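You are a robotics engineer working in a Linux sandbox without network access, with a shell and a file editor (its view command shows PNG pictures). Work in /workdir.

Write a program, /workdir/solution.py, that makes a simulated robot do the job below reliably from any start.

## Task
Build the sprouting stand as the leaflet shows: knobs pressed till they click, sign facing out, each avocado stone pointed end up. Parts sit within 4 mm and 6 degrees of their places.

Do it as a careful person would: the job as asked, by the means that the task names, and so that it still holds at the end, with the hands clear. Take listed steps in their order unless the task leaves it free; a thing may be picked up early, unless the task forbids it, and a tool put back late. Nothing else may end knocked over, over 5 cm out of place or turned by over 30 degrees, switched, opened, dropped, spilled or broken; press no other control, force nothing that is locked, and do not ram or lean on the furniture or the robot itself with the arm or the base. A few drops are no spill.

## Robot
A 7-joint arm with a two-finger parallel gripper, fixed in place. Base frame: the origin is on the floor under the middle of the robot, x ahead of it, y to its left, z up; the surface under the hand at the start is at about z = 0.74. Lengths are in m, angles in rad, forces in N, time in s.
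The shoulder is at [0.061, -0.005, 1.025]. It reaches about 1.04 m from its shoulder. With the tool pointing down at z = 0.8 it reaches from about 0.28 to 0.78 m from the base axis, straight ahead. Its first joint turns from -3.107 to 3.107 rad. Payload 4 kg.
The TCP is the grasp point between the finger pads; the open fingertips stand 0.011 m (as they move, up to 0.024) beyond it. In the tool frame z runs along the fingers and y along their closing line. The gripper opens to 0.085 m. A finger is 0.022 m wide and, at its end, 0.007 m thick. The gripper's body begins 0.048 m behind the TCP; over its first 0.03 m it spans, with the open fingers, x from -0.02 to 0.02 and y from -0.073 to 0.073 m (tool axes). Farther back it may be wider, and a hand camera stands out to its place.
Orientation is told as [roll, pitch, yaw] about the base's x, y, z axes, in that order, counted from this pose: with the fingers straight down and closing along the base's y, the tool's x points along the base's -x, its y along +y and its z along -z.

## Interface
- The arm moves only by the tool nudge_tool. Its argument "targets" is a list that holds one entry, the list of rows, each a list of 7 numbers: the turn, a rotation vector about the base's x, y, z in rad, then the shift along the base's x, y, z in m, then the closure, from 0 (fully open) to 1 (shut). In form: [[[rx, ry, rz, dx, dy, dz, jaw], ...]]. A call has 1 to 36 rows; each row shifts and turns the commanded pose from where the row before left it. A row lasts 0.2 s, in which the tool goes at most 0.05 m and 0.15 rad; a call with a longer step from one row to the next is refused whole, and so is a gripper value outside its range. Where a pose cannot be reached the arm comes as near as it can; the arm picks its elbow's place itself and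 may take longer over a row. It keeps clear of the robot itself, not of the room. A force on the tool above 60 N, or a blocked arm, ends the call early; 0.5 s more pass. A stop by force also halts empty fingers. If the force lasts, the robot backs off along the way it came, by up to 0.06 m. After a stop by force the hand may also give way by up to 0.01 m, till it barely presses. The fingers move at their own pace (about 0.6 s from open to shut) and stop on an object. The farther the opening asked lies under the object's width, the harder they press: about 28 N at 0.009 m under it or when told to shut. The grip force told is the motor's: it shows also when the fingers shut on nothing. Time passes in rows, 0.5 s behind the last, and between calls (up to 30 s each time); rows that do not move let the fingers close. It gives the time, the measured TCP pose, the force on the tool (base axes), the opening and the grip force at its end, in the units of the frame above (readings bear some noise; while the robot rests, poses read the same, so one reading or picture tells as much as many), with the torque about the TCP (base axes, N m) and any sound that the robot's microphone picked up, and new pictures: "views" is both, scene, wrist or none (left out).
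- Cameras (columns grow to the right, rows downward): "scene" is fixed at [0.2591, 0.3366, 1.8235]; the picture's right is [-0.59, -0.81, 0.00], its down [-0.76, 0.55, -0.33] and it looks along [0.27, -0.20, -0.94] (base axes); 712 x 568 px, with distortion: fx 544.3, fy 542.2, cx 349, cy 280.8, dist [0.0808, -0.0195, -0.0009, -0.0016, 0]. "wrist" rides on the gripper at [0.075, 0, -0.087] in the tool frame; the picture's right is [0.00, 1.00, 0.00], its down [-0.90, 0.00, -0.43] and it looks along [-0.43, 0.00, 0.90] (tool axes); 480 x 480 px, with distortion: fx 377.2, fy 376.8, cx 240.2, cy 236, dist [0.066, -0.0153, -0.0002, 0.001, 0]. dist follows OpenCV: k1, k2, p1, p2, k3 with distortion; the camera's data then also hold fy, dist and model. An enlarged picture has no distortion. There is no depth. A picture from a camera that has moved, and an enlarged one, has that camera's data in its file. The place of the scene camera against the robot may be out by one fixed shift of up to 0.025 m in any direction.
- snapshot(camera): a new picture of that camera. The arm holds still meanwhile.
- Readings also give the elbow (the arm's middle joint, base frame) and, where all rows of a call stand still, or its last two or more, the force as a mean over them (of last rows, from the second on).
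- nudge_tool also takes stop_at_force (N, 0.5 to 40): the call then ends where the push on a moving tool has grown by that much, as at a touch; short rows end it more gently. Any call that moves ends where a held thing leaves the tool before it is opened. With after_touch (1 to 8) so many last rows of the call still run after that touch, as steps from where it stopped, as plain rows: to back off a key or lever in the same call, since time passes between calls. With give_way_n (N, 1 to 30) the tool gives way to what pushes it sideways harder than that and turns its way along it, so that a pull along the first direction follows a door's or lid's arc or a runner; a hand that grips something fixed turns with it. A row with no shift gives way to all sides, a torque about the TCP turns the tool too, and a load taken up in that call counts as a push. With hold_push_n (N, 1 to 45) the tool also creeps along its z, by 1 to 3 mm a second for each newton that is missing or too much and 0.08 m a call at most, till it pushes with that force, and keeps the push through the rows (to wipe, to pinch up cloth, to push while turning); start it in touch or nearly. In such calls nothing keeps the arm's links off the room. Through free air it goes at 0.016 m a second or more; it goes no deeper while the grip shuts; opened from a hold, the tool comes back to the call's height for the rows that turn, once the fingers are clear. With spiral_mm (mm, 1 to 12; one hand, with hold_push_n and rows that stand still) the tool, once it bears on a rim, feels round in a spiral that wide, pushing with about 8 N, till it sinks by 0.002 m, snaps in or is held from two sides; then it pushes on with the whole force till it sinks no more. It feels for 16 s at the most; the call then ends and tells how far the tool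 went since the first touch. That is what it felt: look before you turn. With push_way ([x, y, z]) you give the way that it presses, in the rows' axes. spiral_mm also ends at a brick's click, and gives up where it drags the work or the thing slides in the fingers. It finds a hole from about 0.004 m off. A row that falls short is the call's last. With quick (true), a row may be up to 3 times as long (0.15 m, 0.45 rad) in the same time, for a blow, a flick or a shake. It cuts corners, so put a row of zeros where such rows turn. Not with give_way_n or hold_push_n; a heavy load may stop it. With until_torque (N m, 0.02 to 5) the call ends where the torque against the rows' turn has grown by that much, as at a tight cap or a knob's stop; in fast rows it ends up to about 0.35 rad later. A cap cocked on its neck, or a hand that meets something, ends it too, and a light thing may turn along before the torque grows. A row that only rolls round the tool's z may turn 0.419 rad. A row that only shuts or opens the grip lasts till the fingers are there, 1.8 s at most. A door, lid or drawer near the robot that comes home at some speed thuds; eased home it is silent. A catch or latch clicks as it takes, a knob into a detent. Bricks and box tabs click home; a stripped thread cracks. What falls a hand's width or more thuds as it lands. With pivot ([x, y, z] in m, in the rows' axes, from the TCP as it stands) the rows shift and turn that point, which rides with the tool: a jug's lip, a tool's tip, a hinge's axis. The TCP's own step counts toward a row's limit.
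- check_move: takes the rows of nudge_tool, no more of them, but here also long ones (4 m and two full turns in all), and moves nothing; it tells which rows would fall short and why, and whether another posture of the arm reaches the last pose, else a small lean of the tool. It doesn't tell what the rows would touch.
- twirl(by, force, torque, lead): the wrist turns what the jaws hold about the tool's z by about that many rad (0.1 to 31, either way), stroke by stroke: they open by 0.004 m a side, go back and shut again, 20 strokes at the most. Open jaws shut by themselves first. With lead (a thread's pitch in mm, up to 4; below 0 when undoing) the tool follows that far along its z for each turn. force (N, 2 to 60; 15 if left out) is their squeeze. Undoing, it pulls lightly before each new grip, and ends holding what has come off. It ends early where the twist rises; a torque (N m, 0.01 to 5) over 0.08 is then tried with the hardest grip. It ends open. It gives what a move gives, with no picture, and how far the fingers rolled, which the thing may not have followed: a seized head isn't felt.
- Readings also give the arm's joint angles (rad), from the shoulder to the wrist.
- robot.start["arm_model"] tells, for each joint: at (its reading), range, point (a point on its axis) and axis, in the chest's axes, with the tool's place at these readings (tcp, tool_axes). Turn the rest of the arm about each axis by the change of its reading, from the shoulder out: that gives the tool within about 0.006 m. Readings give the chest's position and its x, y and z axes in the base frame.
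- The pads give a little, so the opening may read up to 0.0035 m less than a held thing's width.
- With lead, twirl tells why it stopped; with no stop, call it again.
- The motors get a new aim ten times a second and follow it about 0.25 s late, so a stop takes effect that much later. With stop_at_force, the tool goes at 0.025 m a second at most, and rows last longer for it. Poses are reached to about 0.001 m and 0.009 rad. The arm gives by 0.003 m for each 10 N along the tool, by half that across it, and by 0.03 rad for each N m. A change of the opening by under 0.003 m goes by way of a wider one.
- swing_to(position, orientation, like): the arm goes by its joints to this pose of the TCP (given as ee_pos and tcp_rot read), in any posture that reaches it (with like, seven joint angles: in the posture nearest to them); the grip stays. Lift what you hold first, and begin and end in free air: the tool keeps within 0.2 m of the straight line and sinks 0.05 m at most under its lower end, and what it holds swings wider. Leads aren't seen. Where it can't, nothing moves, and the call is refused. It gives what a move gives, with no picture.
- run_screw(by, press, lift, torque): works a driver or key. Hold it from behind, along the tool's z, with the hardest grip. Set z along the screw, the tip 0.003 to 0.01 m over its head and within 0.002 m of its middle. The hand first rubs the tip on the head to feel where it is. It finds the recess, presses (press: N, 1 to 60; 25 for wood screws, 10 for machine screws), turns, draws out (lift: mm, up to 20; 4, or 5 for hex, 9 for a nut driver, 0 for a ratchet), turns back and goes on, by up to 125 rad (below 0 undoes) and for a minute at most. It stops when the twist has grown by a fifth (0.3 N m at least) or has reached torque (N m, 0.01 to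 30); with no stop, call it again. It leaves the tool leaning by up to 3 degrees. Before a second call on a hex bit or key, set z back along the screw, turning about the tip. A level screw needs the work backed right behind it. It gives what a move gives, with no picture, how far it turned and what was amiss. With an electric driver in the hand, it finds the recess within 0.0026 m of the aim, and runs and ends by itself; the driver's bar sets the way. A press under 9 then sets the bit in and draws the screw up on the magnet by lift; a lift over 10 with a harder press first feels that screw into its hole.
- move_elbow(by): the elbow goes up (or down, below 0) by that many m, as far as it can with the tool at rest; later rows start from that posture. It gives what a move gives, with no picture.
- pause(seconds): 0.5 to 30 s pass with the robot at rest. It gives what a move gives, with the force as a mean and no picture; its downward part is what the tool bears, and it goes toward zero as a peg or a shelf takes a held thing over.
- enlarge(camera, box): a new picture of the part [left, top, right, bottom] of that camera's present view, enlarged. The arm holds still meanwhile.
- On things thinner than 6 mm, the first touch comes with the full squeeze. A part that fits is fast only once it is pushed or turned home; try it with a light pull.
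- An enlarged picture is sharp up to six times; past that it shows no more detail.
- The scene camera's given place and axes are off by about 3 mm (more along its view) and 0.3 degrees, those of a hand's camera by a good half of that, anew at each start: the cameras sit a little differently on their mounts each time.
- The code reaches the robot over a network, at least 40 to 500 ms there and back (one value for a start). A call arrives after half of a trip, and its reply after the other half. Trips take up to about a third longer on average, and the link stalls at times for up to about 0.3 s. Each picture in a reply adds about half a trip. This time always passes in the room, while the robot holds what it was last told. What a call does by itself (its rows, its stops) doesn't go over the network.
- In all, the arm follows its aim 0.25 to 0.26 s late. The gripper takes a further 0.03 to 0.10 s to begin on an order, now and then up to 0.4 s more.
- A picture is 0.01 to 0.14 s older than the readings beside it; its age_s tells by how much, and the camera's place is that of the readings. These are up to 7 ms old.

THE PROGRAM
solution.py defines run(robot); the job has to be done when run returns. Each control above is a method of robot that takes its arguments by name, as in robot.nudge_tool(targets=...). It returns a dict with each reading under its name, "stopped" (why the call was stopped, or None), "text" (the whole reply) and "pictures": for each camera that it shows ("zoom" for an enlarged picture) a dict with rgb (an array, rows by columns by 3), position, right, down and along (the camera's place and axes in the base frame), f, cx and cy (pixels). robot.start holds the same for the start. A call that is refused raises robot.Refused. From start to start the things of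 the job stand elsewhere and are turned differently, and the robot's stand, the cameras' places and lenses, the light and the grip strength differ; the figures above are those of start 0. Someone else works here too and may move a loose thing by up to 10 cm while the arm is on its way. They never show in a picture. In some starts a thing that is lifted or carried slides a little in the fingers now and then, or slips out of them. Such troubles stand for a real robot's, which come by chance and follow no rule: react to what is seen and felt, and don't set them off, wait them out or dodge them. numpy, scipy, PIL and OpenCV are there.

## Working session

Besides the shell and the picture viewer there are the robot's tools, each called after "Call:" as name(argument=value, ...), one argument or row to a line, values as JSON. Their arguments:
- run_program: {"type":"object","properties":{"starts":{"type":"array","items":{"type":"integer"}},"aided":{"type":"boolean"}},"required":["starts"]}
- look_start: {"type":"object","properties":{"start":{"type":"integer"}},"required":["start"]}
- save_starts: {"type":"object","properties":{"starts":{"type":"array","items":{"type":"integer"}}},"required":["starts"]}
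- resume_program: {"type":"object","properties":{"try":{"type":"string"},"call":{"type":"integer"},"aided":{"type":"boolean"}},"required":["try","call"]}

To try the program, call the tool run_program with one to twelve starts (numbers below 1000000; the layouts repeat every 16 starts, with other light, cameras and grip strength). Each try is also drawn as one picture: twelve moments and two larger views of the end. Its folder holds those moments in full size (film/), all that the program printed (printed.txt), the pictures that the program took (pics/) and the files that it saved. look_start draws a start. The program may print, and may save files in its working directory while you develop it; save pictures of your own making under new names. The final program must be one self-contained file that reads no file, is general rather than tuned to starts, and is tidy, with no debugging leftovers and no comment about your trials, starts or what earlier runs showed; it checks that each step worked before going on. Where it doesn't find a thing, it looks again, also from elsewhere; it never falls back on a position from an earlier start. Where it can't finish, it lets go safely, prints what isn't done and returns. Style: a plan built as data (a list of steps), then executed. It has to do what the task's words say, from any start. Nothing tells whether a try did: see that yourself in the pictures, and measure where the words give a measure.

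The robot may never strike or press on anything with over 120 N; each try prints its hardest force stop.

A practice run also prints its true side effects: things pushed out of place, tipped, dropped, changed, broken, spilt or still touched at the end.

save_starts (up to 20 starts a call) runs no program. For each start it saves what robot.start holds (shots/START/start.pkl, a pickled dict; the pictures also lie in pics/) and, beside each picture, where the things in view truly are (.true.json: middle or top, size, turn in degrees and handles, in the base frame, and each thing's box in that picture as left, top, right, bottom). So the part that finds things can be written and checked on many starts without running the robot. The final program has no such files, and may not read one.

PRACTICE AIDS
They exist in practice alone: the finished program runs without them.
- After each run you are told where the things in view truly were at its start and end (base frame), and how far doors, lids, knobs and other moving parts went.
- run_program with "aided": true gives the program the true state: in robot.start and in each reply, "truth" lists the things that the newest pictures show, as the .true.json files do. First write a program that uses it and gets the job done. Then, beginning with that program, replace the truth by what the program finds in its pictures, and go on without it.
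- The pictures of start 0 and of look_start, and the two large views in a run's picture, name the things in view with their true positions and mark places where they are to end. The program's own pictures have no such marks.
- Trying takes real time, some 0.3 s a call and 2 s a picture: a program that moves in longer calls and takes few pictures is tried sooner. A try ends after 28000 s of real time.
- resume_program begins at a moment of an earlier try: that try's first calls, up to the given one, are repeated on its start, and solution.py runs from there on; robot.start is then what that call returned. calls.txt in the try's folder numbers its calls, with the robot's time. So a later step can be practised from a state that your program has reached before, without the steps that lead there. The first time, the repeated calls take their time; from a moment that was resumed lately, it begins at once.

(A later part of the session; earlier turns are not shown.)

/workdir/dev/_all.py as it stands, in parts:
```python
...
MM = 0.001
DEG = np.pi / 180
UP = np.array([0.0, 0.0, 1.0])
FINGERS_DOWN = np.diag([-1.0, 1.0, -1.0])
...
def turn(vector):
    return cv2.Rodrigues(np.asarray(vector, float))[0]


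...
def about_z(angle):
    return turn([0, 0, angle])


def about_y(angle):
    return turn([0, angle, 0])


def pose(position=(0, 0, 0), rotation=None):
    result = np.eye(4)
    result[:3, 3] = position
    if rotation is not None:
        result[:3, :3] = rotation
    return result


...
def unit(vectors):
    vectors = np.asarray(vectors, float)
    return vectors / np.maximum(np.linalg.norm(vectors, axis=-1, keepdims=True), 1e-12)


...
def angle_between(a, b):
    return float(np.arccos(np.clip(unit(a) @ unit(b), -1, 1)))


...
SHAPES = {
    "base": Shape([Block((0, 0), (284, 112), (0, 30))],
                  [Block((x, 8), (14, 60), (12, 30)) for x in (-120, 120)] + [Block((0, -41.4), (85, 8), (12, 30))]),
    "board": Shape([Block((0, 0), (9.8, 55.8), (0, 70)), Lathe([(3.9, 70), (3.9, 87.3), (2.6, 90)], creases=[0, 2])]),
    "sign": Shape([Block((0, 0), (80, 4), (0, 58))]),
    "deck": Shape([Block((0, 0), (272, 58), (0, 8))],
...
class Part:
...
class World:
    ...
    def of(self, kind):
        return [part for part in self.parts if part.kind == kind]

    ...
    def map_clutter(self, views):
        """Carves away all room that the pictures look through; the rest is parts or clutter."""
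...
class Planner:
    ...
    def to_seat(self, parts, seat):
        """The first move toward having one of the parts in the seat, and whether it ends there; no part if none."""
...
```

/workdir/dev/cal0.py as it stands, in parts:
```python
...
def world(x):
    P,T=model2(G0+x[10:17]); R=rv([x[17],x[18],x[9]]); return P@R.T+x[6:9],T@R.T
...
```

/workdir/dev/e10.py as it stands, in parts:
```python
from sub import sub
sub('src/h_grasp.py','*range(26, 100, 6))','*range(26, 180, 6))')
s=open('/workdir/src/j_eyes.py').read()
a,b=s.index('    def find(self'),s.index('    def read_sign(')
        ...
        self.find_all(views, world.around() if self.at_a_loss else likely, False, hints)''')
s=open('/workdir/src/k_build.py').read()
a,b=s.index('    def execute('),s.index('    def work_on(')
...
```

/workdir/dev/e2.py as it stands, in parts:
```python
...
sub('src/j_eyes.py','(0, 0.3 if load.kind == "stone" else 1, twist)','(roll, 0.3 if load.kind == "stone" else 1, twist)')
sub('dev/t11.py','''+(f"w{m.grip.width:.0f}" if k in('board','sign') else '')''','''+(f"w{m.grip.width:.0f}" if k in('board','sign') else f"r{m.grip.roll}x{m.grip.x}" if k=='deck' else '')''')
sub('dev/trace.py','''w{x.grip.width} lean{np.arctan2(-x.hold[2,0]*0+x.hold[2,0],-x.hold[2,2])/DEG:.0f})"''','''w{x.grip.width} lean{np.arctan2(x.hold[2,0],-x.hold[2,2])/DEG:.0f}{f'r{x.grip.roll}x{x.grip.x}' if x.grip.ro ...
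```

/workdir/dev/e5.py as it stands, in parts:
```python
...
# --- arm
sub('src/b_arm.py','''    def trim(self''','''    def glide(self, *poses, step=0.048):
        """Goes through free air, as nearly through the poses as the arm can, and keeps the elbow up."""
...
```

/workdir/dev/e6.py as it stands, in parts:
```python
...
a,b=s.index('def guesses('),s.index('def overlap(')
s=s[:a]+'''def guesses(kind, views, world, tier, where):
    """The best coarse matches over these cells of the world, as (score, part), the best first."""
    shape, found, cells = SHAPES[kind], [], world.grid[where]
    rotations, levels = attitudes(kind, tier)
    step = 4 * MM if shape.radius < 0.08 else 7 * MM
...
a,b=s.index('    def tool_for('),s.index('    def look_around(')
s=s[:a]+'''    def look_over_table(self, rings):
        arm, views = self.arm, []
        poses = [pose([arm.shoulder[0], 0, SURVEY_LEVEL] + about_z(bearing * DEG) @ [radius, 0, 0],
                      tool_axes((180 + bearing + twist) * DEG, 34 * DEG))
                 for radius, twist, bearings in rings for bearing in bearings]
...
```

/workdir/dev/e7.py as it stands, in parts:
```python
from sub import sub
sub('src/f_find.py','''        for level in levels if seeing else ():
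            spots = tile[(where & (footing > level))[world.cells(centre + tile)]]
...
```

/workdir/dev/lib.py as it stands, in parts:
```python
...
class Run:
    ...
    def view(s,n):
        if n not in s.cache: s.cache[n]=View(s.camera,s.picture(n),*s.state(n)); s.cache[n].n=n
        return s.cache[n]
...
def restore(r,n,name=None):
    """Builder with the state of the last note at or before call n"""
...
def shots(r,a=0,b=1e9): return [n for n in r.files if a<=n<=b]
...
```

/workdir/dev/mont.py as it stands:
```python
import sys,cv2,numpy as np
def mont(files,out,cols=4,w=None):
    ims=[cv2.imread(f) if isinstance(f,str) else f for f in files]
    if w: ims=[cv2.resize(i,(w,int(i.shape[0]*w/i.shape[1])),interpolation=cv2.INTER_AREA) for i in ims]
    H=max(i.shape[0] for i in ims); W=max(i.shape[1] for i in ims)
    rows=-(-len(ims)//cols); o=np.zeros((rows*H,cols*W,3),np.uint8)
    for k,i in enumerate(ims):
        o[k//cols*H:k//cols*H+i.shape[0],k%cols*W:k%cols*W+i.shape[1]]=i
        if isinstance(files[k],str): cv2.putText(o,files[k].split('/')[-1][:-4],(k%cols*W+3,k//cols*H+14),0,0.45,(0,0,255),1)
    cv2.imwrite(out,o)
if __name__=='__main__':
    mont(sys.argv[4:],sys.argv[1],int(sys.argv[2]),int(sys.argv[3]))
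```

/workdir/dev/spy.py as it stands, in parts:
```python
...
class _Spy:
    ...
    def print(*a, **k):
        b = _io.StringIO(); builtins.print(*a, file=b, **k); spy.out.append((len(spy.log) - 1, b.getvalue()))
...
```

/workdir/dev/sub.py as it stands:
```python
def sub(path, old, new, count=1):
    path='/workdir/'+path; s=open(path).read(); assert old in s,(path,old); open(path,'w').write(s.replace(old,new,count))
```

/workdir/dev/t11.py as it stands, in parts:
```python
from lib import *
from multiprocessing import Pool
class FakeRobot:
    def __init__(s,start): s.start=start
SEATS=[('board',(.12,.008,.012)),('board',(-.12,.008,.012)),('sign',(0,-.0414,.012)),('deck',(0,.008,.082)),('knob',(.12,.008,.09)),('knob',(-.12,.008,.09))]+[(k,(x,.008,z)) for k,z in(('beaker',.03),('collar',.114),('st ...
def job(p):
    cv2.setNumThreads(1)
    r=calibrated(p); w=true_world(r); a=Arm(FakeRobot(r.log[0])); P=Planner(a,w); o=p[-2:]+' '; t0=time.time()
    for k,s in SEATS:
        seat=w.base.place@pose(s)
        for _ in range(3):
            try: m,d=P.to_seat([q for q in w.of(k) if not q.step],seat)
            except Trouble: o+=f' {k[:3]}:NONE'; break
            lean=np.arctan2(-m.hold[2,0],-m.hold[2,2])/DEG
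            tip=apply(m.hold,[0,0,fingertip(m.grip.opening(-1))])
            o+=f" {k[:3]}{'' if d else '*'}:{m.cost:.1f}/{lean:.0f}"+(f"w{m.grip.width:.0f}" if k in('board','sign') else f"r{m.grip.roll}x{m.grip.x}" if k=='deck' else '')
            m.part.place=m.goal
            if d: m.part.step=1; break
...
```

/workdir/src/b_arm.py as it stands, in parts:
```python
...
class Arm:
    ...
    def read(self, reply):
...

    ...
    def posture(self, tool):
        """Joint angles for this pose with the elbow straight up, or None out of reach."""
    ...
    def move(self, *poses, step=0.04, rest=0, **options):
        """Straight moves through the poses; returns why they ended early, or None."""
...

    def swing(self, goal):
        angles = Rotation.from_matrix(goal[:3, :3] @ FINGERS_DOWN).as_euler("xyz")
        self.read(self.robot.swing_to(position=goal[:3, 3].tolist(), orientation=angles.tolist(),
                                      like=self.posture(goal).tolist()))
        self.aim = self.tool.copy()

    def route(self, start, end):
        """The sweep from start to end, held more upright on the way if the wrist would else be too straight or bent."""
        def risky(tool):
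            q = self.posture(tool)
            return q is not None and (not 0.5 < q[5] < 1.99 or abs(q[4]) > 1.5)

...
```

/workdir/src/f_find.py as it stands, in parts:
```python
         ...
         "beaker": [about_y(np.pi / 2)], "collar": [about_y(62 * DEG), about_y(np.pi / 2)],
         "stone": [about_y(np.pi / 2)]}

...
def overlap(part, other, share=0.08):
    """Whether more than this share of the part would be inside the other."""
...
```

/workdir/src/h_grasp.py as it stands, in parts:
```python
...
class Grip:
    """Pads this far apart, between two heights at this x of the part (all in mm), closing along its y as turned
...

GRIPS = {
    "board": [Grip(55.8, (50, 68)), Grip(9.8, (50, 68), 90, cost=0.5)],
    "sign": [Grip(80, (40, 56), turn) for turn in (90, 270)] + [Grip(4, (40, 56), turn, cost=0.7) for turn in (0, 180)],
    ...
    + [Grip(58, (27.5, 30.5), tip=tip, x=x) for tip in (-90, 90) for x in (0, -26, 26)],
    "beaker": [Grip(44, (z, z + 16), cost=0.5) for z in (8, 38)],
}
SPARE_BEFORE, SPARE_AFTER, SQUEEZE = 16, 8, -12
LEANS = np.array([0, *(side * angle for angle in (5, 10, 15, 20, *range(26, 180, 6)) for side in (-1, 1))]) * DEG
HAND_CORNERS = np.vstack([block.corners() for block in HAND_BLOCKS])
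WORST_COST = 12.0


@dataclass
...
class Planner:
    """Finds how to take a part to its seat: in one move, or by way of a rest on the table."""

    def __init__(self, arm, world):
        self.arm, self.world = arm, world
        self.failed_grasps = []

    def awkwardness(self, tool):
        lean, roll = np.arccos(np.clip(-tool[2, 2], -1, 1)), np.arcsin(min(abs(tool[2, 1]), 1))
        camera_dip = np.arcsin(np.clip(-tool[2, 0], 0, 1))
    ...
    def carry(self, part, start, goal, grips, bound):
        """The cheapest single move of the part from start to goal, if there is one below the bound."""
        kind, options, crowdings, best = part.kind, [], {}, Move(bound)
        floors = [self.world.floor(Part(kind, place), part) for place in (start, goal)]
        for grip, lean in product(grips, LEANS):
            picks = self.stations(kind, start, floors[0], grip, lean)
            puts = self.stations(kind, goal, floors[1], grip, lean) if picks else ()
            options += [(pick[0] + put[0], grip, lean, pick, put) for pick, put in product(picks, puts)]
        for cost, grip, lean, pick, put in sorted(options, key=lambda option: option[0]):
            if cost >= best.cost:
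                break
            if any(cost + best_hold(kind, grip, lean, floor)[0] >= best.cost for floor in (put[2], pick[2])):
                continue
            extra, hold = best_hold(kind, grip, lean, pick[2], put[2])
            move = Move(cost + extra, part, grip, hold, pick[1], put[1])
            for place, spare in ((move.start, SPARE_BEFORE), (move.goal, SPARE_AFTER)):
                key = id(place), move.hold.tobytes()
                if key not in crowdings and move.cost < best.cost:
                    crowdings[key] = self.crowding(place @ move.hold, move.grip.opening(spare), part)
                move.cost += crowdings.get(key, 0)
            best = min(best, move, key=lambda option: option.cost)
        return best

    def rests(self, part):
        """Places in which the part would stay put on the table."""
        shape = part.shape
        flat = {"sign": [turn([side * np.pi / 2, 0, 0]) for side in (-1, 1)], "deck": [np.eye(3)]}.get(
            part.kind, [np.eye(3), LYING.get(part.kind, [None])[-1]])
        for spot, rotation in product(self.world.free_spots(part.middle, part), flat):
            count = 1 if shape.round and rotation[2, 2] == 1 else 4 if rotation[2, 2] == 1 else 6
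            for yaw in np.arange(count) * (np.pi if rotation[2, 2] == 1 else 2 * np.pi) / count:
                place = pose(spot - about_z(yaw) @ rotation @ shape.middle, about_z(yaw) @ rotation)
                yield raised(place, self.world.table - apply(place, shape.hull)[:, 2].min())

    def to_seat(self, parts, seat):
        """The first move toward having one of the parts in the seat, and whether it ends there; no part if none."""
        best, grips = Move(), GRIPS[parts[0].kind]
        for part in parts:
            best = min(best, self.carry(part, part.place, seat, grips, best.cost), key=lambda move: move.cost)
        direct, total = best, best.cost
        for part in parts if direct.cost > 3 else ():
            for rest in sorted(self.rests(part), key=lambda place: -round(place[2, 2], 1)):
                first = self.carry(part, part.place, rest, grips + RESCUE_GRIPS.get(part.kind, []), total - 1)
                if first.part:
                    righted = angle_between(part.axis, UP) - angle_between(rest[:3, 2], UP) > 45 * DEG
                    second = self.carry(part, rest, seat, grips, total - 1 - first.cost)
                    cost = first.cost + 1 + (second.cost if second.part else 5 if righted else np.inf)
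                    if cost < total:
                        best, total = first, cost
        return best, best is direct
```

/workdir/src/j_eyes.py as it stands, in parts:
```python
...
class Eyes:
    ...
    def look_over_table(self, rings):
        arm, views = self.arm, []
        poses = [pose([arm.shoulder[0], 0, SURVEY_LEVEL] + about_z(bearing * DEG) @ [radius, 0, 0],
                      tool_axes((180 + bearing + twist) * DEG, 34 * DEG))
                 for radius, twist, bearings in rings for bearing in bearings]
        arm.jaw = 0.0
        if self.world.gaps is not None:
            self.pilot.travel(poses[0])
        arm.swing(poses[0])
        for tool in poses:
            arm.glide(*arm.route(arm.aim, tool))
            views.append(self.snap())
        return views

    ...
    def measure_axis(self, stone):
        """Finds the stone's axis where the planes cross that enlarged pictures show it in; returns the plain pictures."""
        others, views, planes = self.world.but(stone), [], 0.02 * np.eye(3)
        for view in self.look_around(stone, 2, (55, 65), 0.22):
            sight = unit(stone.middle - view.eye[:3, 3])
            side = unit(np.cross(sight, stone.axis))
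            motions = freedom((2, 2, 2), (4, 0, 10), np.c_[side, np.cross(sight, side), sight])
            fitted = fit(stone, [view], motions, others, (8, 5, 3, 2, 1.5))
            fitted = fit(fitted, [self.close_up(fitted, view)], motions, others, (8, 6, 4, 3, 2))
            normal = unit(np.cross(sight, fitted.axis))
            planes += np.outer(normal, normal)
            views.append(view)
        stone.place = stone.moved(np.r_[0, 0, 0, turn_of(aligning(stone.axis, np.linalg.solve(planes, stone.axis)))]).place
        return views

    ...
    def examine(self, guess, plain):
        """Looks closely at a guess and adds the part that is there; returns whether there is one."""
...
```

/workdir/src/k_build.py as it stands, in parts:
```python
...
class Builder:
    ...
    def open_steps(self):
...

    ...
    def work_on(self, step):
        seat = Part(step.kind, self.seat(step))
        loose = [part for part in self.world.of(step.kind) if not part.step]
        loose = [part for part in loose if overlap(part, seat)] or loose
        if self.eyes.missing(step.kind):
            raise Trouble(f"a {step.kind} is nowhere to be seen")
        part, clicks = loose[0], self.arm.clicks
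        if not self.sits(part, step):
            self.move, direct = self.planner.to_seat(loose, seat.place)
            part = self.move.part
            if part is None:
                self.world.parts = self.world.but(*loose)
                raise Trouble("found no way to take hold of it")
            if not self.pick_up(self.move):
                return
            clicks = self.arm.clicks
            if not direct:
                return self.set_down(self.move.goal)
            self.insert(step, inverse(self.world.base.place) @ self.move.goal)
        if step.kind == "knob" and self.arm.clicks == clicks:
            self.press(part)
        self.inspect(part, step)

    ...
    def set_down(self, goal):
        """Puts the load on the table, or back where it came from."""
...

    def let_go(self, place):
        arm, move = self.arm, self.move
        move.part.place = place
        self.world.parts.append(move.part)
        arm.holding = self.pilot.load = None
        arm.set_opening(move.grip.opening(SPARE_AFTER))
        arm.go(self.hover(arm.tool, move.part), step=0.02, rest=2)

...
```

```bash
cd /workdir; cat runs/021_start57/out.txt; cat runs/021_start57/calls.txt; python dev/calls.py 021_start57 0 4; grep -n -i -E "trouble|: |Giving|Traceback" runs/021_start58/out.txt | head -30;  grep -n -i -E ": |Giving|Traceback" runs/021_start59/out.txt | head -30
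```

```text
[1] Giving up: it found no way there; nothing moved
[1] free_hand 
[3] Not done: left end board, right end board, sign, deck, left knob, right knob, middle beaker, left beaker, right beaker, middle collar, left collar, right collar, middle stone, left stone, right stone
1 1.0 s nudge_tool
2 2.1 s nudge_tool
0 start t0 [ 366.3  296.8 1004. ] F[-0.8 -0.5 -0.1] w85.2  
1 swing REFUSED it found no way there; nothing moved
     > Giving up: it found no way there; nothing moved
     > free_hand
2 nudge1 t1 [ 366.5  296.6 1009.1] F[ 0.1 -0.3 -0.3] w85.2  
3 nudge2 t2 [ 366.6  296.6 1009.1] F[ 0.4  0.  -0.2] w85.2  
     > Not done: left end board, right end board, sign, deck, left knob, right knob, middle beaker, left beaker, right beaker, middle collar, left collar, ri
201:[372] right stone: the part left the fingers
639:[448] right stone: the stone is not where it was
875:[513] right stone: the stone is not where it was
1118:[575] right stone: the stone is not where it was
1151:[626] Giving up: too many attempts
1153:[628] Not done: right stone
83:[148] left knob: the part left the fingers
129:[200] right knob: found no way to take hold of it
163:[234] right knob: found no way to take hold of it
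197:[269] right knob: found no way to take hold of it
231:[304] right knob: found no way to take hold of it
266:[339] right knob: found no way to take hold of it
301:[374] right knob: found no way to take hold of it
335:[409] right knob: found no way to take hold of it
369:[446] right knob: found no way to take hold of it
403:[482] right knob: found no way to take hold of it
404:[482] Giving up: too many attempts
406:[484] Not done: right knob, middle beaker, left beaker, right beaker, middle collar, left collar, right collar, middle stone, left stone, right stone
```

```bash
cd /workdir/dev && export OMP_NUM_THREADS=1 OPENBLAS_NUM_THREADS=1 && cat lib.py && python - <<'EOF'
import pickle,glob,numpy as np
np.set_printoptions(precision=2,suppress=True,linewidth=170)
for d in sorted(glob.glob('/workdir/runs/*/log.pkl')):
    L=pickle.load(open(d,'rb'))['log']
    if L[0]['clock']>0: continue
    sw=[e for e in L if e['call']=='swing_to']
    print(d.split('/')[-2],np.array(L[0]['joint angles']),np.array(L[0]['ee_pos']),np.array(L[0]['tcp_rot']),len(sw),sum('refused' in e for e in sw), np.array(sw[0].get('joint angles',[])) if sw else '')
EOF
```

```text
import glob,pickle,sys,os,time
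_src=''.join(open(f).read() for f in sorted(glob.glob('/workdir/src/*.py')))
open('/workdir/dev/_all.py','w').write(_src) if not os.path.exists('/workdir/dev/_all.py') or open('/workdir/dev/_all.py').read()!=_src else None
sys.path.insert(0,'/workdir/dev')
from _all import *
import _all
from mont import mont
np.set_printoptions(precision=2,suppress=True,linewidth=170)
class Run:
    def __init__(s,pat):
        s.d=sorted(glob.glob('/workdir/runs/'+pat))[-1]; L=pickle.load(open(s.d+'/log.pkl','rb'))
        s.log,s.notes,s.out=L['log'],L['notes'],L['out']; s.camera=Camera(); s.cache={}
        s.files=dict(zip([n for n,e in enumerate(s.log) if n and e['pictures']],[f for f in sorted(glob.glob(s.d+'/pics/*.png'),key=lambda f:int(f.split('/')[-1].split('_')[0])) if '/000_' not in f]))
    def state(s,n):
        while 'ee_pos' not in s.log[n]: n-=1
        e=s.log[n]; return pose(e['ee_pos'],Rotation.from_euler('xyz',e['tcp_rot']).as_matrix()@FINGERS_DOWN),e['grip_width']
    def picture(s,n):
        k,p=list(s.log[n]['pictures'].items())[-1]
        return dict(p,rgb=cv2.imread(s.files[n])[...,::-1].copy())
    def view(s,n):
        if n not in s.cache: s.cache[n]=View(s.camera,s.picture(n),*s.state(n)); s.cache[n].n=n
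        return s.cache[n]
    def tagged(s,tag): return [n for t,n in s.notes if t==tag]
    def truth(s,ns,kind):
        res=[]
        for n in np.atleast_1d(ns):
            for t in s.log[n].get('truth') or []:
                if t['name'].endswith(kind) and all(length(np.array(t['centre'])-r['centre'])>.01 for r in res): res.append(t)
        return res
def tpose(t): return pose([*t['centre'][:2],t['centre'][2]-t['size'][2]/2],about_z(t['yaw']*DEG))
def draw(view,items,box=None,scale=3,mask=False,gain=1):
    """items: (kind,pose)"""
    im=np.clip(view.rgb[...,::-1]*gain,0,255).astype(np.uint8).copy()
    if mask: im[~view.free]=im[~view.free]//2+np.array([80,0,80],np.uint8)
    P=[]
    for k,T in items:
        sh=SHAPES[k] if isinstance(k,str) else k
        p,_=sh.edges(apply(inverse(T),view.eye[:3,3]),view.pixel_size(T[:3,3])*4); P.append(view.project(apply(T,p)))
    if box is None:
        u=P[0]; c=(u.min(0)+u.max(0))/2; h=max(np.ptp(u,axis=0).max()/2*1.25,25); box=(c[0]-h,c[1]-h,c[0]+h,c[1]+h); scale=scale*80/h
    M=np.array([[scale,0,-box[0]*scale],[0,scale,-box[1]*scale]],float)
    o=cv2.warpAffine(im,M,(int(round((box[2]-box[0])*scale)),int(round((box[3]-box[1])*scale))),flags=cv2.INTER_CUBIC)
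    for u in P:
        for x,y in u@M[:,:2].T+M[:,2]:
            if abs(x)<1e4 and abs(y)<1e4: cv2.circle(o,(int(x*8),int(y*8)),8,(255,0,255),-1,cv2.LINE_AA,3)
    cv2.putText(o,str(getattr(view,'n','')),(3,14),0,.5,(0,255,255),1)
    return o
RUNS=['010_start%d'%n for n in range(16,28)]
def calibrated(pat):
    r=Run(pat); ns=r.tagged('survey')+r.tagged('cal'); r.camera.balance([r.view(n) for n in r.tagged('survey')])
    r.base=calibrate(r.camera,Part('base',tpose(r.truth(ns,'base')[0])),[r.view(n) for n in ns]); return r
def true_world(r,clutter=True):
    ns=r.tagged('survey'); V=[r.view(n) for n in ns]; w=World(); w.table=r.base.place[2,3]; w.area=table_area(V,w.table)
    w.parts=[r.base]+[Part(k,tpose(t)) for k in SHAPES if k not in('base','rack') for t in r.truth([0]+ns,k)]
    b=min(w.of('board'),key=lambda p:p.middle[0]); T=b.place@pose([-.0017,0,-.005]); w.parts.append(Part('rack',T))
    d=w.of('deck')[0]; d.place=search('deck',V,w,[],0,w.around(d.middle,.02))[0][1].place
    if clutter: w.map_clutter(V+[r.view(n) for n in r.tagged('cal')])
    return w
def show_map(w,s=2):
    c=cv2.applyColorMap((np.sqrt(w.clutter/.3).clip(0,1)*255).astype(np.uint8),cv2.COLORMAP_JET); c[w.clutter==0]=40; c[w.heights(w.parts)>0]=255
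    return cv2.resize(c[::-1,::-1],None,fx=s,fy=s,interpolation=0)
class FakeRobot:
    def __init__(s,start): s.start=start
def restore(r,n,name=None):
    """Builder with the state of the last note at or before call n"""
    note=[x for x in r.notes if x[1]<=n and (name is None or x[0]==name)][-1]; st=note[2]
    b=Builder(FakeRobot(r.log[0])); w=b.world; w.table,w.area=st['table'],st['area']
    w.parts=[Part(k,p.copy(),None if i is None else PLAN[i]) for k,p,i in st['parts']]
    r.camera.mount,r.camera.grey=st['mount'].copy(),st['grey']; b.eyes.camera=r.camera
    b.pilot.load=st['load'] and Part(st['load'][0],st['load'][1].copy())
    b.arm.tool,b.arm.opening=r.state(note[1]); b.arm.aim=b.arm.tool.copy()
    return b
def shots(r,a=0,b=1e9): return [n for n in r.files if a<=n<=b]
def nearest_truth(r,n,part):
    for m in range(n,max(n-3,-1),-1):
        c=[t for t in r.log[m].get('truth') or [] if t['name'].endswith(part.kind)]
        if c: return min(c,key=lambda t:length(part.middle-t['centre']))Traceback (most recent call last):
  File "<stdin>", line 4, in <module>
TypeError: list indices must be integers or slices, not str
```

```bash
cd /workdir && sed -n '190,260p' runs/021_start58/out.txt | cut -c1-220 | grep -v '   support' ; echo ......; sed -n '260,1153p' runs/021_start58/out.txt | grep -v '   support' | cut -c1-200 | tail -90
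```

```text
[343] insert left stone [-72.   8. 118.]
[347]   load stone(547.7,310.1,914.7 y-179.2 t0.2) shift [-0.5  0.1 -0.2] turn [ 0. -0. -0.] support 0.62
[347]   relocate base(541.5,238.0,754.4 y-89.6 t0.0) [v347] [stone(547.7,310.1,914.7 y-179.2 t0.2)] -> True base(541.6,237.4,754.4 y-89.6 t0.0) 0.6s
[347]   aim_at left stone [549.  309.4 857.4] v347 -> [548.  311.4 857.4]  0.0s
[364]   inspect stone(547.7,311.0,880.4 y-179.3 t0.1) left stone -> None stone(548.0,311.5,881.5 y-179.3 t0.6) 1.0s
[364] work_on right stone
[364] pick_up Move(2.8 stone(722.9,490.8,764.5 y-0.0 t0.0) w38 lean26)
[368]   relocate stone(722.9,490.8,764.5 y-0.0 t0.0) [v368] [] -> True stone(722.3,490.5,760.1 y-0.0 t0.0) 0.1s
[372] right stone: the part left the fingers
[372] free_hand 
[374] survey [board(548.7,357.4,796.4 y-89.6 t0.0) board(548.7,357.4,805.4 y-89.6 t0.0) board(548.7,357.4,814.4 y-89.6 t0.0)..]
[401] review [v380 v382 v384..]
[401]   relocate base(541.6,237.4,754.4 y-89.6 t0.0) [v380 v382 v384..] -> True base(541.5,237.8,754.4 y-89.7 t0.0) 4.0s
[401] find_all [v380 v382 v384..] # False [board(548.7,357.4,796.4 y-89.6 t0.0) board(548.7,357.4,805.4 y-89.6 t0.0) board(548.7,357.4,814.4 y-89.6 t0.0)..]
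[401]    search stone 0 0.41@741,531,765t0 1.1s
[401] examine stone(741.1,530.9,765.0 y-0.0 t0.0) False
[413]    search stone 0 0.33@742,531,763t0 0.6s
[413]    search stone 1 0.53@744,534,757t113 3.0s
[413]    search stone 2 0.57@745,534,756t117 0.16@718,535,776t147 5.3s
[413] work_on right stone
[413] pick_up Move(3.0 stone(744.7,533.6,756.5 y-158.7 t117.5) w38 lean146)
[416]   relocate stone(744.7,533.6,756.5 y-158.7 t117.5) [v416] [] -> True stone(744.3,533.3,754.4 y-149.8 t117.5) 0.1s
[421] set_down [378.5 454.9 758.4]
[424]   load stone(390.5,434.3,795.3 y120.0 t89.9) shift [ 1.5  0.5 -1.1] turn [-0.  0.  0.] support 0.64
[432] work_on right stone
[432] pick_up Move(4.9 stone(389.4,435.3,758.4 y120.0 t89.9) w38 lean62)
......
[437]   relocate stone(389.4,435.3,758.4 y120.0 t89.9) [v437] [] -> False  2.2s
[439]   relocate stone(389.4,435.3,758.4 y120.0 t89.9) [v439] [] -> False  1.9s
[441]   relocate stone(389.4,435.3,758.4 y120.0 t89.9) [v441] [] -> True stone(404.6,442.4,757.7 y120.1 t89.9) 1.9s
[441] work_on right stone
[441] pick_up Move(5.1 stone(404.6,442.4,757.7 y120.1 t89.9) w38 lean62)
[444]   relocate stone(404.6,442.4,757.7 y120.1 t89.9) [v444] [] -> False  2.6s
[446]   relocate stone(404.6,442.4,757.7 y120.1 t89.9) [v446] [] -> False  2.5s
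[448]   relocate stone(404.6,442.4,757.7 y120.1 t89.9) [v448] [] -> False  2.0s
[448] right stone: the stone is not where it was
[448] free_hand 
[450] survey [board(548.8,357.8,796.4 y-89.7 t0.0) board(548.8,357.8,805.4 y-89.7 t0.0) board(548.8,357.8,814.4 y-89.7 t0.0)..]
[476] review [v455 v457 v459..]
[476]   relocate base(541.5,237.8,754.4 y-89.7 t0.0) [v455 v457 v459..] -> True base(541.6,238.0,754.4 y-89.7 t0.0) 3.6s
[476] find_all [v455 v457 v459..] # False [board(548.8,357.8,796.4 y-89.7 t0.0) board(548.8,357.8,805.4 y-89.7 t0.0) board(548.8,357.8,814.4 y-89.7 t0.0)..]
[476]    search stone 0 0.46@393,433,764t0 1.5s
[476] examine stone(393.3,432.7,763.6 y-0.0 t0.0) False
[483]    search stone 0 0.39@394,432,762t0 0.6s
[483]    search stone 1 0.68@396,429,756t115 3.2s
[483]    search stone 2 0.70@396,429,756t118 5.3s
[483] work_on right stone
[483] pick_up Move(0.4 stone(395.6,428.6,755.9 y129.8 t118.2) w38 lean-104)
[487]   relocate stone(395.6,428.6,755.9 y129.8 t118.2) [v487] [] -> True stone(395.7,429.0,756.1 y129.9 t118.2) 0.1s
[494] set_down [277.  490.  758.4]
[496]   load stone(299.7,490.7,793.2 y137.0 t90.3) shift [ 0.1  0.3 -0.5] turn [-0. -0. -0.] support 0.65
[504] work_on right stone
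[504] pick_up Move(5.0 stone(299.7,490.5,758.4 y150.8 t90.3) w38 lean56)
[509]   relocate stone(299.7,490.5,758.4 y150.8 t90.3) [v509] [] -> False  2.8s
[511]   relocate stone(299.7,490.5,758.4 y150.8 t90.3) [v511] [] -> False  2.1s
[513]   relocate stone(299.7,490.5,758.4 y150.8 t90.3) [v513] [] -> False  1.3s
[513] right stone: the stone is not where it was
[513] free_hand 
[515] survey [board(549.0,358.0,796.4 y-89.7 t0.0) board(549.0,358.0,805.4 y-89.7 t0.0) board(549.0,358.0,814.4 y-89.7 t0.0)..]
[542] review [v521 v523 v525..]
[542]    search base 0 0.29@542,240,754t0 4.2s
[542]   relocate base(541.6,238.0,754.4 y-89.7 t0.0) [v521 v523 v525..] -> True base(541.5,238.0,754.4 y-89.7 t0.0) 25.6s
[542] find_all [v521 v523 v525..] # False [board(549.0,358.0,796.4 y-89.7 t0.0) board(549.0,358.0,805.4 y-89.7 t0.0) board(549.0,358.0,814.4 y-89.7 t0.0)..]
[542]    search stone 0 0.45@305,492,763t0 0.7s
[542] examine stone(304.7,492.3,762.8 y0.0 t0.0) False
[549]    search stone 0 0.37@305,492,763t0 0.7s
[549]    search stone 1 0.56@309,492,756t116 3.2s
[549]    search stone 2 0.59@309,492,756t120 5.1s
[549] work_on right stone
[549] pick_up Move(0.4 stone(309.3,492.1,756.2 y179.9 t120.2) w38 lean104)
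[551]   relocate stone(309.3,492.1,756.2 y179.9 t120.2) [v551] [] -> True stone(309.5,491.6,756.2 y-179.5 t120.2) 0.1s
[557] set_down [406.5 420.1 758.4]
[562]   load stone(395.7,440.1,794.5 y39.5 t90.0) shift [-0.3  0.4 -0.1] turn [-0.  0.  0.] support 0.63
[567] work_on right stone
[567] pick_up Move(4.9 stone(394.4,439.6,758.4 y39.5 t90.0) w38 lean56)
[571]   relocate stone(394.4,439.6,758.4 y39.5 t90.0) [v571] [] -> False  1.9s
[573]   relocate stone(394.4,439.6,758.4 y39.5 t90.0) [v573] [] -> False  2.0s
[575]   relocate stone(394.4,439.6,758.4 y39.5 t90.0) [v575] [] -> False  1.2s
[575] right stone: the stone is not where it was
[575] free_hand 
[577] survey [board(548.8,358.0,796.4 y-89.7 t0.0) board(548.8,358.0,805.4 y-89.7 t0.0) board(548.8,358.0,814.4 y-89.7 t0.0)..]
[603] review [v583 v585 v587..]
[603]   relocate base(541.5,238.0,754.4 y-89.7 t0.0) [v583 v585 v587..] -> True base(541.5,237.9,754.4 y-89.7 t0.0) 3.6s
[603] find_all [v583 v585 v587..] # False [board(548.8,358.0,796.4 y-89.7 t0.0) board(548.8,358.0,805.4 y-89.7 t0.0) board(548.8,358.0,814.4 y-89.7 t0.0)..]
[603]    search stone 0 0.45@392,445,763t0 0.01@615,282,764t0 1.9s
[603] examine stone(391.6,444.9,762.6 y0.0 t0.0) False
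[610]    search stone 0 0.40@391,444,762t0 0.7s
[610]    search stone 1 0.65@390,448,756t114 3.2s
[610]    search stone 2 0.65@390,448,756t118 5.3s
[610] work_on right stone
[610] pick_up Move(0.3 stone(389.8,448.2,756.2 y-60.8 t114.1) w38 lean104)
[613]   relocate stone(389.8,448.2,756.2 y-60.8 t114.1) [v613] [] -> True stone(390.0,448.6,756.6 y-61.1 t114.1) 0.1s
[618] set_down [277.  515.  758.4]
[621]   load stone(297.7,515.5,796.8 y-110.8 t89.9) shift [-1.1  0.1 -2.9] turn [-0.  0. -0.] support 0.59
[626] Giving up: too many attempts
[626] free_hand 
[628] Not done: right stone
```

```bash
cd /workdir/dev && export OMP_NUM_THREADS=1 OPENBLAS_NUM_THREADS=1 && cat q9.py; timeout 300 python -u q9.py; sed -n '76,130p' ../runs/021_start59/out.txt | grep -v '   support' | cut -c1-200; python - <<'EOF'
import pickle,glob,numpy as np
np.set_printoptions(precision=2,suppress=True,linewidth=170)
for d in sorted(glob.glob('/workdir/runs/01[4-9]*/log.pkl')+glob.glob('/workdir/runs/021*/log.pkl')):
    L=pickle.load(open(d,'rb'))['log']
    if L[0]['clock']>0: continue
    sw=[e for e in L if e['call']=='swing_to']
    print(d.split('/')[-2],np.array(L[0]['joint angles']),np.array(L[0]['ee_pos']),len(sw),sum('refused' in e for e in sw))
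print(np.array(sw[0].get('joint angles',[])),sw[0]['kw'])
EOF
```

```text
from lib import *
for d in sorted(glob.glob('/workdir/runs/'+sys.argv[1])):
    if not os.path.exists(d+'/log.pkl'): continue
    r=Run(d.split('/')[-1]); L=r.log; last=None; dev=-9
    for n,t in r.out:
        if t.startswith('DEVDROP'): dev=n
        if t.startswith(('insert','set_down')): last=n
        if 'left the fingers' in t and n-dev>2 and not t.startswith('Trace'):
            m=last or n
            while m>0 and L[m].get('grasp_force',0)>3 and L[m-1].get('grasp_force',0)>3: m-=1
            k=t.split(':')[0].split()[-1]; p=np.array(L[n]['ee_pos']); p0=np.array(L[m]['ee_pos'])
            c=[x for e in L[n:n+30] for x in e.get('truth') or [] if x['name'].endswith(k)]
            old=[x for e in L[:m] for x in e.get('truth') or [] if x['name'].endswith(k)]
            new=[x for x in c if all(length(np.array(x['centre'])-o['centre'])>.003 for o in old)]
            print(d[-11:],t.split(':')[0],'call',n,'dt %.1f'%(L[n]['clock']-L[m]['clock']),'moved',((p-p0)*1e3).round(),'->',[( (np.array(x['centre'])*1e3).round().astype(int).tolist(),x['tilt']) for x in new[-1:]],'from',(p0*1e3).round())
[138]   inspect deck(430.9,204.1,826.0 y164.4 t0.2) deck -> None deck(430.6,204.2,825.7 y164.5 t0.4) 0.1s
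[138] work_on left knob
[138] pick_up Move(0.6 knob(452.4,42.8,750.0 y0.0 t0.0) w22 lean-5)
[142]   relocate knob(452.4,42.8,750.0 y0.0 t0.0) [v142] [] -> True knob(452.3,43.4,750.0 y0.0 t0.0) 0.1s
[147] insert left knob [-120.    8.   90.]
[148] left knob: the part left the fingers
[148] free_hand 
[150] survey [board(315.2,236.7,796.8 y-15.8 t0.0) board(315.2,236.7,805.8 y-15.8 t0.0) board(315.2,236.7,814.8 y-15.8 t0.0)..]
[175] review [v154 v156 v158..]
[175]   relocate base(428.5,196.4,754.8 y-15.8 t0.0) [v154 v156 v158..] -> True base(428.9,196.4,754.8 y-15.6 t0.0) 1.3s
[175] find_all [v154 v156 v158..] # False [board(315.2,236.7,796.8 y-15.8 t0.0) board(315.2,236.7,805.8 y-15.8 t0.0) board(315.2,236.7,814.8 y-15.8 t0.0)..]
[175]    search knob 0 0.18@442,116,750t0 0.8s
[175]    search knob 1 0.48@440,119,754t121 0.33@437,119,780t88 0.30@406,5,767t130 2.0s
[175] examine knob(439.7,119.5,753.6 y150.1 t120.6) False
[182]    search knob 0 0.12@439,120,750t0 0.6s
[182]    search knob 1 0.52@440,120,751t121 0.17@440,110,765t90 1.9s
[182]    search knob 2 0.51@440,120,751t121 0.17@440,110,765t91 0.08@434,126,768t56 3.2s
[182] work_on left knob
[182] pick_up Move(0.7 knob(404.2,8.6,750.0 y-0.0 t0.0) w22 lean-5)
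[185]   relocate knob(404.2,8.6,750.0 y-0.0 t0.0) [v185] [] -> True knob(404.1,9.0,750.0 y-0.0 t0.0) 0.1s
[192] insert left knob [-120.    8.   90.]
[194]   load knob(313.3,238.2,872.3 y164.4 t0.2) shift [-0.2 -0.1 -0.4] turn [-0. -0. -0.] support 0.49
[194]   relocate base(428.9,196.4,754.8 y-15.6 t0.0) [v194] [knob(313.3,238.2,872.3 y164.4 t0.2)] -> True base(428.8,196.2,754.8 y-15.7 t0.0) 0.2s
[194]   aim_at left knob [315.5 236.4 829.8] v194 -> [315.3 236.4 829.8]  0.0s
[200]   inspect knob(315.8,236.2,840.0 y164.4 t0.2) left knob -> None knob(315.4,236.4,840.5 y164.4 t0.3) 0.1s
[200] work_on right knob
[200] right knob: found no way to take hold of it
[200] free_hand 
014_start28 [ 0.79  0.3  -0.03  1.64  0.01  1.2   2.33] [0.35 0.3  1.  ] 1 0
014_start29 [ 0.88  0.33 -0.    1.4   0.    1.41  2.26] [0.34 0.34 1.06] 1 0
014_start32 [ 0.03  0.29 -0.61  1.53  0.17  1.38  2.49] [0.42 0.19 1.06] 1 0
015_start35 [ 0.37  0.52  0.79  1.44 -0.37  1.33 -2.7 ] [ 0.54 -0.06  1.  ] 1 0
015_start36 [-0.05  0.4  -0.71  1.52  0.27  1.31  2.46] [0.45 0.18 1.03] 1 0
015_start37 [ 0.87  0.29  0.02  1.36 -0.01  1.49  2.29] [0.34 0.33 1.09] 1 0
015_start38 [ 2.15 -0.66  1.38  1.65  0.65  1.62  2.37] [0.43 0.02 1.07] 1 0
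015_start39 [-0.66  0.45 -1.12  1.62  0.41  1.34  2.62] [0.46 0.04 1.03] 1 0
015_start40 [ 0.93  0.46 -0.02  1.45  0.01  1.23  2.19] [0.34 0.39 0.99] 1 0
015_start41 [ 0.41  0.48 -0.27  1.36  0.13  1.32  2.46] [0.47 0.27 1.01] 1 0
015_start42 [-0.24  0.47  0.55  1.3  -0.24  1.44 -2.37] [ 0.47 -0.27  1.05] 1 0
015_start43 [ 0.88  0.18 -0.05  1.62  0.01  1.34  2.21] [0.29 0.3  1.06] 1 0
017_start45 [-0.56  0.62 -0.94  1.4   0.5   1.37  2.75] [ 0.54 -0.01  1.  ] 10 0
017_start46 [ 1.02  0.32 -0.04  1.59  0.01  1.24  2.08] [0.27 0.37 1.01] 7 0
017_start47 [ 0.47  0.48 -0.24  1.33  0.11  1.34  2.43] [0.46 0.29 1.02] 9 0
017_start48 [ 0.27  0.5   0.7   1.43 -0.33  1.33 -2.69] [ 0.54 -0.08  1.  ] 9 0
018_start49 [ 0.27  0.53  0.77  1.41 -0.37  1.35 -2.63] [ 0.54 -0.09  1.  ] 10 0
018_start50 [ 0.93  0.17 -0.02  1.54  0.    1.44  2.19] [0.28 0.31 1.09] 3 0
018_start51 [-0.2   0.36  0.61  1.31 -0.2   1.53 -2.35] [ 0.43 -0.26  1.09] 19 1
018_start52 [-0.06  0.51  0.64  1.42 -0.3   1.31 -2.42] [ 0.5  -0.21  1.  ] 8 0
019_start53 [-0.04  0.23  0.41  1.53 -0.09  1.41 -2.68] [ 0.44 -0.14  1.07] 6 0
019_start54 [-0.67  0.58 -1.15  1.4   0.53  1.49  2.69] [ 0.51 -0.    1.05] 1 0
019_start55 [ 1.01  0.3  -0.    1.58  0.    1.26  2.13] [0.28 0.36 1.02] 2 0
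019_start56 [-0.62  0.61 -1.16  1.37  0.56  1.51  2.64] [0.52 0.01 1.05] 1 0
021_start57 [ 0.73  0.32 -0.04  1.61  0.01  1.21  2.36] [0.37 0.3  1.  ] 1 1
021_start58 [ 0.96  0.28 -0.02  1.49  0.01  1.38  2.15] [0.29 0.35 1.06] 5 0
021_start59 [-0.05  0.51  0.64  1.43 -0.31  1.31 -2.43] [ 0.5  -0.21  1.  ] 10 0
021_start60 [-0.19  0.58 -0.83  1.38  0.43  1.37  2.5 ] [0.53 0.14 1.01] 1 0
[-0.52 -0.31  0.01  2.18  0.    0.68  0.  ] {'position': [0.3594108151132002, -0.17349999999999996, 1.076], 'orientation': [0.0, 0.593411945678072, 2.6179938779914944], 'like': [-0.49680730513556526, -0.312020984771914, 0.0, 2.1814145981998743, 0.023852149895052487, 0.679092520063674, -0.040774569796304054]}Traceback (most recent call last):
  File "/workdir/dev/q9.py", line 2, in <module>
    for d in sorted(glob.glob('/workdir/runs/'+sys.argv[1])):
                                               ~~~~~~~~^^^
IndexError: list index out of range
```

```bash
cd /workdir/dev && export OMP_NUM_THREADS=1 OPENBLAS_NUM_THREADS=1 && timeout 300 python -u q9.py '0[12]*' 2>&1 | tail -30; cd ..; python dev/calls.py 021_start58 366 374 stone; python dev/calls.py 021_start59 143 150 knob
```

```text
010_start21 TROUBLE the part left the fingers
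 call 136 dt 0.0 moved [0. 0. 0.] -> [] from [511. 142. 969.]
010_start23 TROUBLE the part left the fingers
 call 186 dt 0.0 moved [0. 0. 0.] -> [] from [590. -34. 805.]
010_start24 TROUBLE the part left the fingers
 call 69 dt 3.8 moved [  67. -121.  163.] -> [] from [422. 604. 807.]
010_start24 TROUBLE the part left the fingers
 call 145 dt 0.0 moved [0. 0. 0.] -> [] from [615. 106. 969.]
010_start25 TROUBLE the part left the fingers
 call 94 dt 21.7 moved [  6.   3. -20.] -> [] from [436. 138. 864.]
015_start40 middle collar call 218 dt 3.5 moved [ -8. 134.  69.] -> [([657, 15, 750], 0)] from [658. -62. 764.]
015_start41 middle beaker call 218 dt 1.2 moved [0. 0. 3.] -> [([677, -167, 786], 0)] from [ 672. -166.  853.]
017_start45 deck call 316 dt 5.6 moved [-126.    3.   80.] -> [([519, 143, 774], 0)] from [625. 141. 807.]
018_start49 deck call 124 dt 3.8 moved [-27.  -6. 261.] -> [([725, 122, 758], 0)] from [736. 127. 771.]
021_start58 right stone call 372 dt 49.5 moved [153.  60.  22.] -> [([744, 534, 757], 118)] from [569. 430. 784.]
021_start59 left knob call 148 dt 3.5 moved [-50.  94. 109.] -> [([440, 120, 752], 120)] from [454.  44. 767.]
366 nudge13 t690 [722.7 491.3 845.9] F[-0.5 -0.4 -0.2] w54.6   | [723 491 763] y160 t0
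367 nudge3 t691 [722.3 491.  835.8] F[-0.1  0.9 -0.3] w54.6   | [723 491 763] y160 t0
368 snaps | [723 491 763] y160 t0
369 nudge3 t693 [721.7 490.2 812. ] F[ 0.2 -0.6  1.2] w54.0   | [723 491 763] y160 t0
370 nudge7 stop_=5 t695 [722.1 490.4 780.8] F[ 0.9 -0.3  0.6] w54.3   | [723 491 763] y160 t0
371 nudge2 t696 [721.5 489.8 780.3] F[ 0.6 -0.3 -0.3] w37.0   | [723 491 764] y160 t1
372 nudge3 t697 [722.  490.4 806.2] F[-0.5  0.6  0. ] w26.1   | [728 500 763] y159 t20
373 nudge7 t698 [721.7 490.3 804.6] F[-0.2 -0.7 -1. ] w26.1 in row 1: the held thing left the tool; the   | [745 532 757] y145 t119
374 nudge2 t699 [722.1 490.2 805.7] F[-0.7  0.2  0.7] w85.1   | [744 534 757] y145 t118
143 nudge2 t318 [451.6  44.3 799.2] F[ 0.8 -0.9  0. ] w37.8   | [452  43 750] y156 t0
144 nudge3 t319 [453.5  43.8 798. ] F[ 1.3  0.  -0.9] w37.8   | [452  43 750] y156 t0
145 nudge7 stop_=5 t321 [453.9  43.8 766.5] F[-0.2 -0.2 -0.5] w37.8   | [452  43 750] y156 t0
146 nudge2 t322 [453.9  43.7 766.7] F[0.6 0.2 0.5] w21.8   | [452  43 751] y155 t0
147 nudge3 t324 [454.4  43.5 791.1] F[ 0.7  0.6 -0.8] w21.8   | [453  43 775] y155 t0
148 nudge13 t326 [404.4 137.4 876.1] F[-0.1  0.1  0. ] w9.9 in row 8: the held thing left the tool; the   | [440 120 752] y-114 t120
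149 nudge5 t327 [405.2 135.6 989.8] F[ 0.   0.  -1.2] w9.9   | [440 120 752] y-114 t120
150 nudge2 t329 [405.6 135.6 990. ] F[0.3 0.5 0.6] w84.9   | [440 120 752] y-114 t120
```

```bash
cd /workdir/dev && cat > /tmp/ed.py <<'EOF'
from sub import sub
sub('src/b_arm.py','''    def swing(self, goal):
        angles = Rotation.from_matrix(goal[:3, :3] @ FINGERS_DOWN).as_euler("xyz")
        self.read(self.robot.swing_to(position=goal[:3, 3].tolist(), orientation=angles.tolist(),
                                      like=self.posture(goal).tolist()))
        self.aim = self.tool.copy()
''','''    def swing(self, goal):
        """Goes to the goal by the joints, into the elbow-up posture; returns whether the arm found a way."""
        angles = Rotation.from_matrix(goal[:3, :3] @ FINGERS_DOWN).as_euler("xyz")
        try:
            self.read(self.robot.swing_to(position=goal[:3, 3].tolist(), orientation=angles.tolist(),
                                          like=self.posture(goal).tolist()))
        except self.robot.Refused:
            return False
        self.aim = self.tool.copy()
        return True
''')
sub('src/j_eyes.py','''        arm.swing(poses[0])
        for tool in poses:
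''','''        any(arm.swing(tool) for tool in poses)
        for tool in poses:
''')
sub('src/j_eyes.py','''            normal = unit(np.cross(sight, fitted.axis))
''','''            normal = np.cross(sight, fitted.axis)
''')
sub('src/f_find.py','"stone": [about_y(np.pi / 2)]}','"stone": [about_y(116 * DEG)]}')
sub('src/h_grasp.py','''GRIPS = {
    "board"''','''def slantwise(kind):
    """Grips for a part that is nearly a ball, closing along any line through its middle or just beside it."""
    shape = SHAPES[kind]
    middle = shape.middle[2] / MM
    return [Grip(np.ptp(shape.hull @ turn([tip * DEG, 0, 0])[:, 1]) / MM - 1, (middle - 1, middle + 1), tip=tip, x=x,
                 cost=1 + abs(x) / 8) for tip in range(-60, 91, 30) for x in (0, -5, 5)]


GRIPS = {
    "board"''')
sub('src/h_grasp.py','''    "beaker": [Grip(44, (z, z + 16), cost=0.5) for z in (8, 38)],
''','''    "beaker": [Grip(44, (z, z + 16), cost=0.5) for z in (8, 38)],
    "knob": slantwise("knob"),
    "stone": slantwise("stone"),
''')
sub('src/h_grasp.py','''    def rests(self, part):
        """Places in which the part would stay put on the table."""
        shape = part.shape
''','''    def rests(self, part, seat):
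        """Places in which the part would stay put: on the table or, for a stone, aslant in its collar."""
        shape = part.shape
        for tilt, yaw in product((30, 55), range(0, 360, 45)) if part.kind == "stone" else ():
            yield seat @ pose(STONE_PIVOT, about_z(yaw * DEG) @ about_y(tilt * DEG)) @ pose(-STONE_PIVOT)
''')
sub('src/h_grasp.py','WORST_COST = 12.0\n','WORST_COST = 12.0\nSTONE_PIVOT = 19 * MM * UP\n')
sub('src/h_grasp.py','"""Finds how to take a part to its seat: in one move, or by way of a rest on the table."""','"""Finds how to take a part to its seat: in one move, or by way of a rest."""')
sub('src/h_grasp.py','''        """The first move toward having one of the parts in the seat, and whether it ends there; no part if none."""''','''        """The first move toward having one of the parts in the seat; it has no part if there is none."""''')
sub('src/h_grasp.py','''        direct, total = best, best.cost
        for part in parts if direct.cost > 3 else ():
            for rest in sorted(self.rests(part), key''','''        total = best.cost
        for part in parts if total > 3 else ():
            for rest in sorted(self.rests(part, seat), key''')
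sub('src/h_grasp.py','        return best, best is direct\n','        return best\n')
sub('src/k_build.py','self.move, direct = self.planner','self.move = self.planner')
sub('src/k_build.py','''            if not direct:
                return self.set_down(self.move.goal)
''','''            if not overlap(Part(step.kind, self.move.goal), seat):
                return self.rest(part)
''')
sub('src/k_build.py','''    def let_go(self, place):''','''    def rest(self, part):
        """Sets the load down on its way to the seat; a round part is looked for again, as it may roll."""
        self.set_down(self.move.goal)
        if part.shape.round:
            self.world.parts.remove(part)
            self.eyes.examine(part, plain=False)

    def let_go(self, place):''')
EOF
PYTHONPATH=. python /tmp/ed.py; cat t31.py; grep -n "to_seat" *.py | cut -c1-150
```

```text
# planning for the fallen parts of run 018
from lib import *
for pat,n in (('018_start52',218),('018_start51',214),('018_start51',285),('018_start51',347),('018_start51',505),('018_start50',325),('018_start49',246)):
    r=Run(pat); b=restore(r,n,'work_on'); w=b.world; s=[x for x in r.notes if x[0]=='survey' and x[1]<n][-1][1]
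    w.map_clutter([r.view(k) for k in shots(r,s)[:11]]); st=b.open_steps()[0]
    for hop in range(3):
        loose=[p for p in w.of(st.kind) if not p.step]; t0=time.process_time(); m,direct=b.planner.to_seat(loose,b.seat(st))
        if not m.part: print(pat,n,'no way'); break
        def lean(T): return round(np.degrees(np.arctan2(T[2,0],-T[2,2])))
        print(pat,n,st.name,'tilt',round(angle_between(m.part.axis,UP)/DEG),'cost %.1f'%m.cost,'leans',lean(m.start@m.hold),lean(m.goal@m.hold),'direct' if direct else 'to tilt %.0f'%(angle_between(m.goal[:3,2],UP)/DEG),'%.0fs'%(time.process_time()-t0))
        if direct: break
        m.part.place=m.goal
_all.py:1211:    def to_seat(self, parts, seat):
_all.py:1660:            self.move, direct = self.planner.to_seat(loose, seat.place)
t11.py:12:            try: m,d=P.to_seat([q for q in w.of(k) if not q.step],seat)
t23.py:8:t=time.time(); m,d=P.to_seat([p],b.seat(PLAN[1])); print(m.cost,m.grip,d,time.time()-t)
t31.py:7:        loose=[p for p in w.of(st.kind) if not p.step]; t0=time.process_time(); m,direct=b.planner.to_seat(loose,b.seat(st))
```

```bash
cd /workdir/dev && export OMP_NUM_THREADS=1 OPENBLAS_NUM_THREADS=1 && PYTHONPATH=. python - <<'EOF'
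from sub import sub
sub('src/j_eyes.py','''        any(arm.swing(tool) for tool in poses)
''','''        for tool in poses:
            if arm.swing(tool):
                break
''')
sub('dev/t11.py','m,d=P.to_seat([q for q in w.of(k) if not q.step],seat)','m=P.to_seat([q for q in w.of(k) if not q.step],seat); d=m.part and overlap(Part(k,m.goal),Part(k,seat))')
EOF
cat > t31.py <<'EOF'
# planning for fallen parts
from lib import *
def plan(pat,n):
    r=Run(pat); b=restore(r,n,'work_on'); w=b.world; s=[x for x in r.notes if x[0]=='survey' and x[1]<n][-1][1]
    w.map_clutter([r.view(k) for k in shots(r,s)[:11]]); st=b.open_steps()[0]; return b,w,st
def hops(b,w,st,tag):
    for hop in range(4):
        loose=[p for p in w.of(st.kind) if not p.step]; t0=time.process_time(); m=b.planner.to_seat(loose,b.seat(st))
        if not m.part: print(tag,'no way'); break
        def lean(T): return round(np.degrees(np.arctan2(T[2,0],-T[2,2]))),round(np.degrees(np.arcsin(T[2,1])))
        seat=overlap(Part(st.kind,m.goal),Part(st.kind,b.seat(st))); tilt=angle_between(m.goal[:3,2],UP)/DEG
        print(tag,st.name,'tilt',round(angle_between(m.part.axis,UP)/DEG),'cost %.1f'%m.cost,'tip',m.grip.tip,'x',m.grip.x,'leans',lean(m.start@m.hold),lean(m.goal@m.hold),'seat' if seat else 'table','tilt %.0f'%tilt,'%.0fs'%(time.process_time()-t0))
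        if seat and tilt<2: break
        m.part.place=m.goal
if __name__=='__main__':
    for a in sys.argv[1:]:
        pat,n=a.split(':'); hops(*plan(pat,int(n)),a)
EOF
timeout 550 python -u t31.py 021_start58:413 021_start58:483 021_start58:549 021_start59:200
```

```text
021_start58:413 no way
021_start58:483 right stone tilt 118 cost 3.6 tip 0.0 x 0.0 leans (32, -5) (-31, 0) seat tilt 55 299s
```

```bash
cd /workdir/dev && export OMP_NUM_THREADS=1 OPENBLAS_NUM_THREADS=1 && cat > /tmp/p.py <<'EOF'
from t31 import *
import cProfile,pstats,signal
b,w,st=plan('021_start59',200)
def stop(*a): raise KeyboardInterrupt
signal.signal(signal.SIGALRM,stop); signal.alarm(100)
pr=cProfile.Profile(); pr.enable()
try: hops(b,w,st,'x')
except KeyboardInterrupt: pass
pr.disable(); pstats.Stats(pr).sort_stats('cumtime').print_stats(14)
EOF
PYTHONPATH=. timeout 300 python -u /tmp/p.py | cut -c1-130 | tail -22
```

```text
Traceback (most recent call last):
  File "/tmp/p.py", line 1, in <module>
    from t31 import *
  File "/workdir/dev/t31.py", line 2, in <module>
    from lib import *
  File "/workdir/dev/lib.py", line 5, in <module>
    from _all import *
  File "/workdir/dev/_all.py", line 10, in <module>
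    import cv2
ModuleNotFoundError: No module named 'cv2'
```

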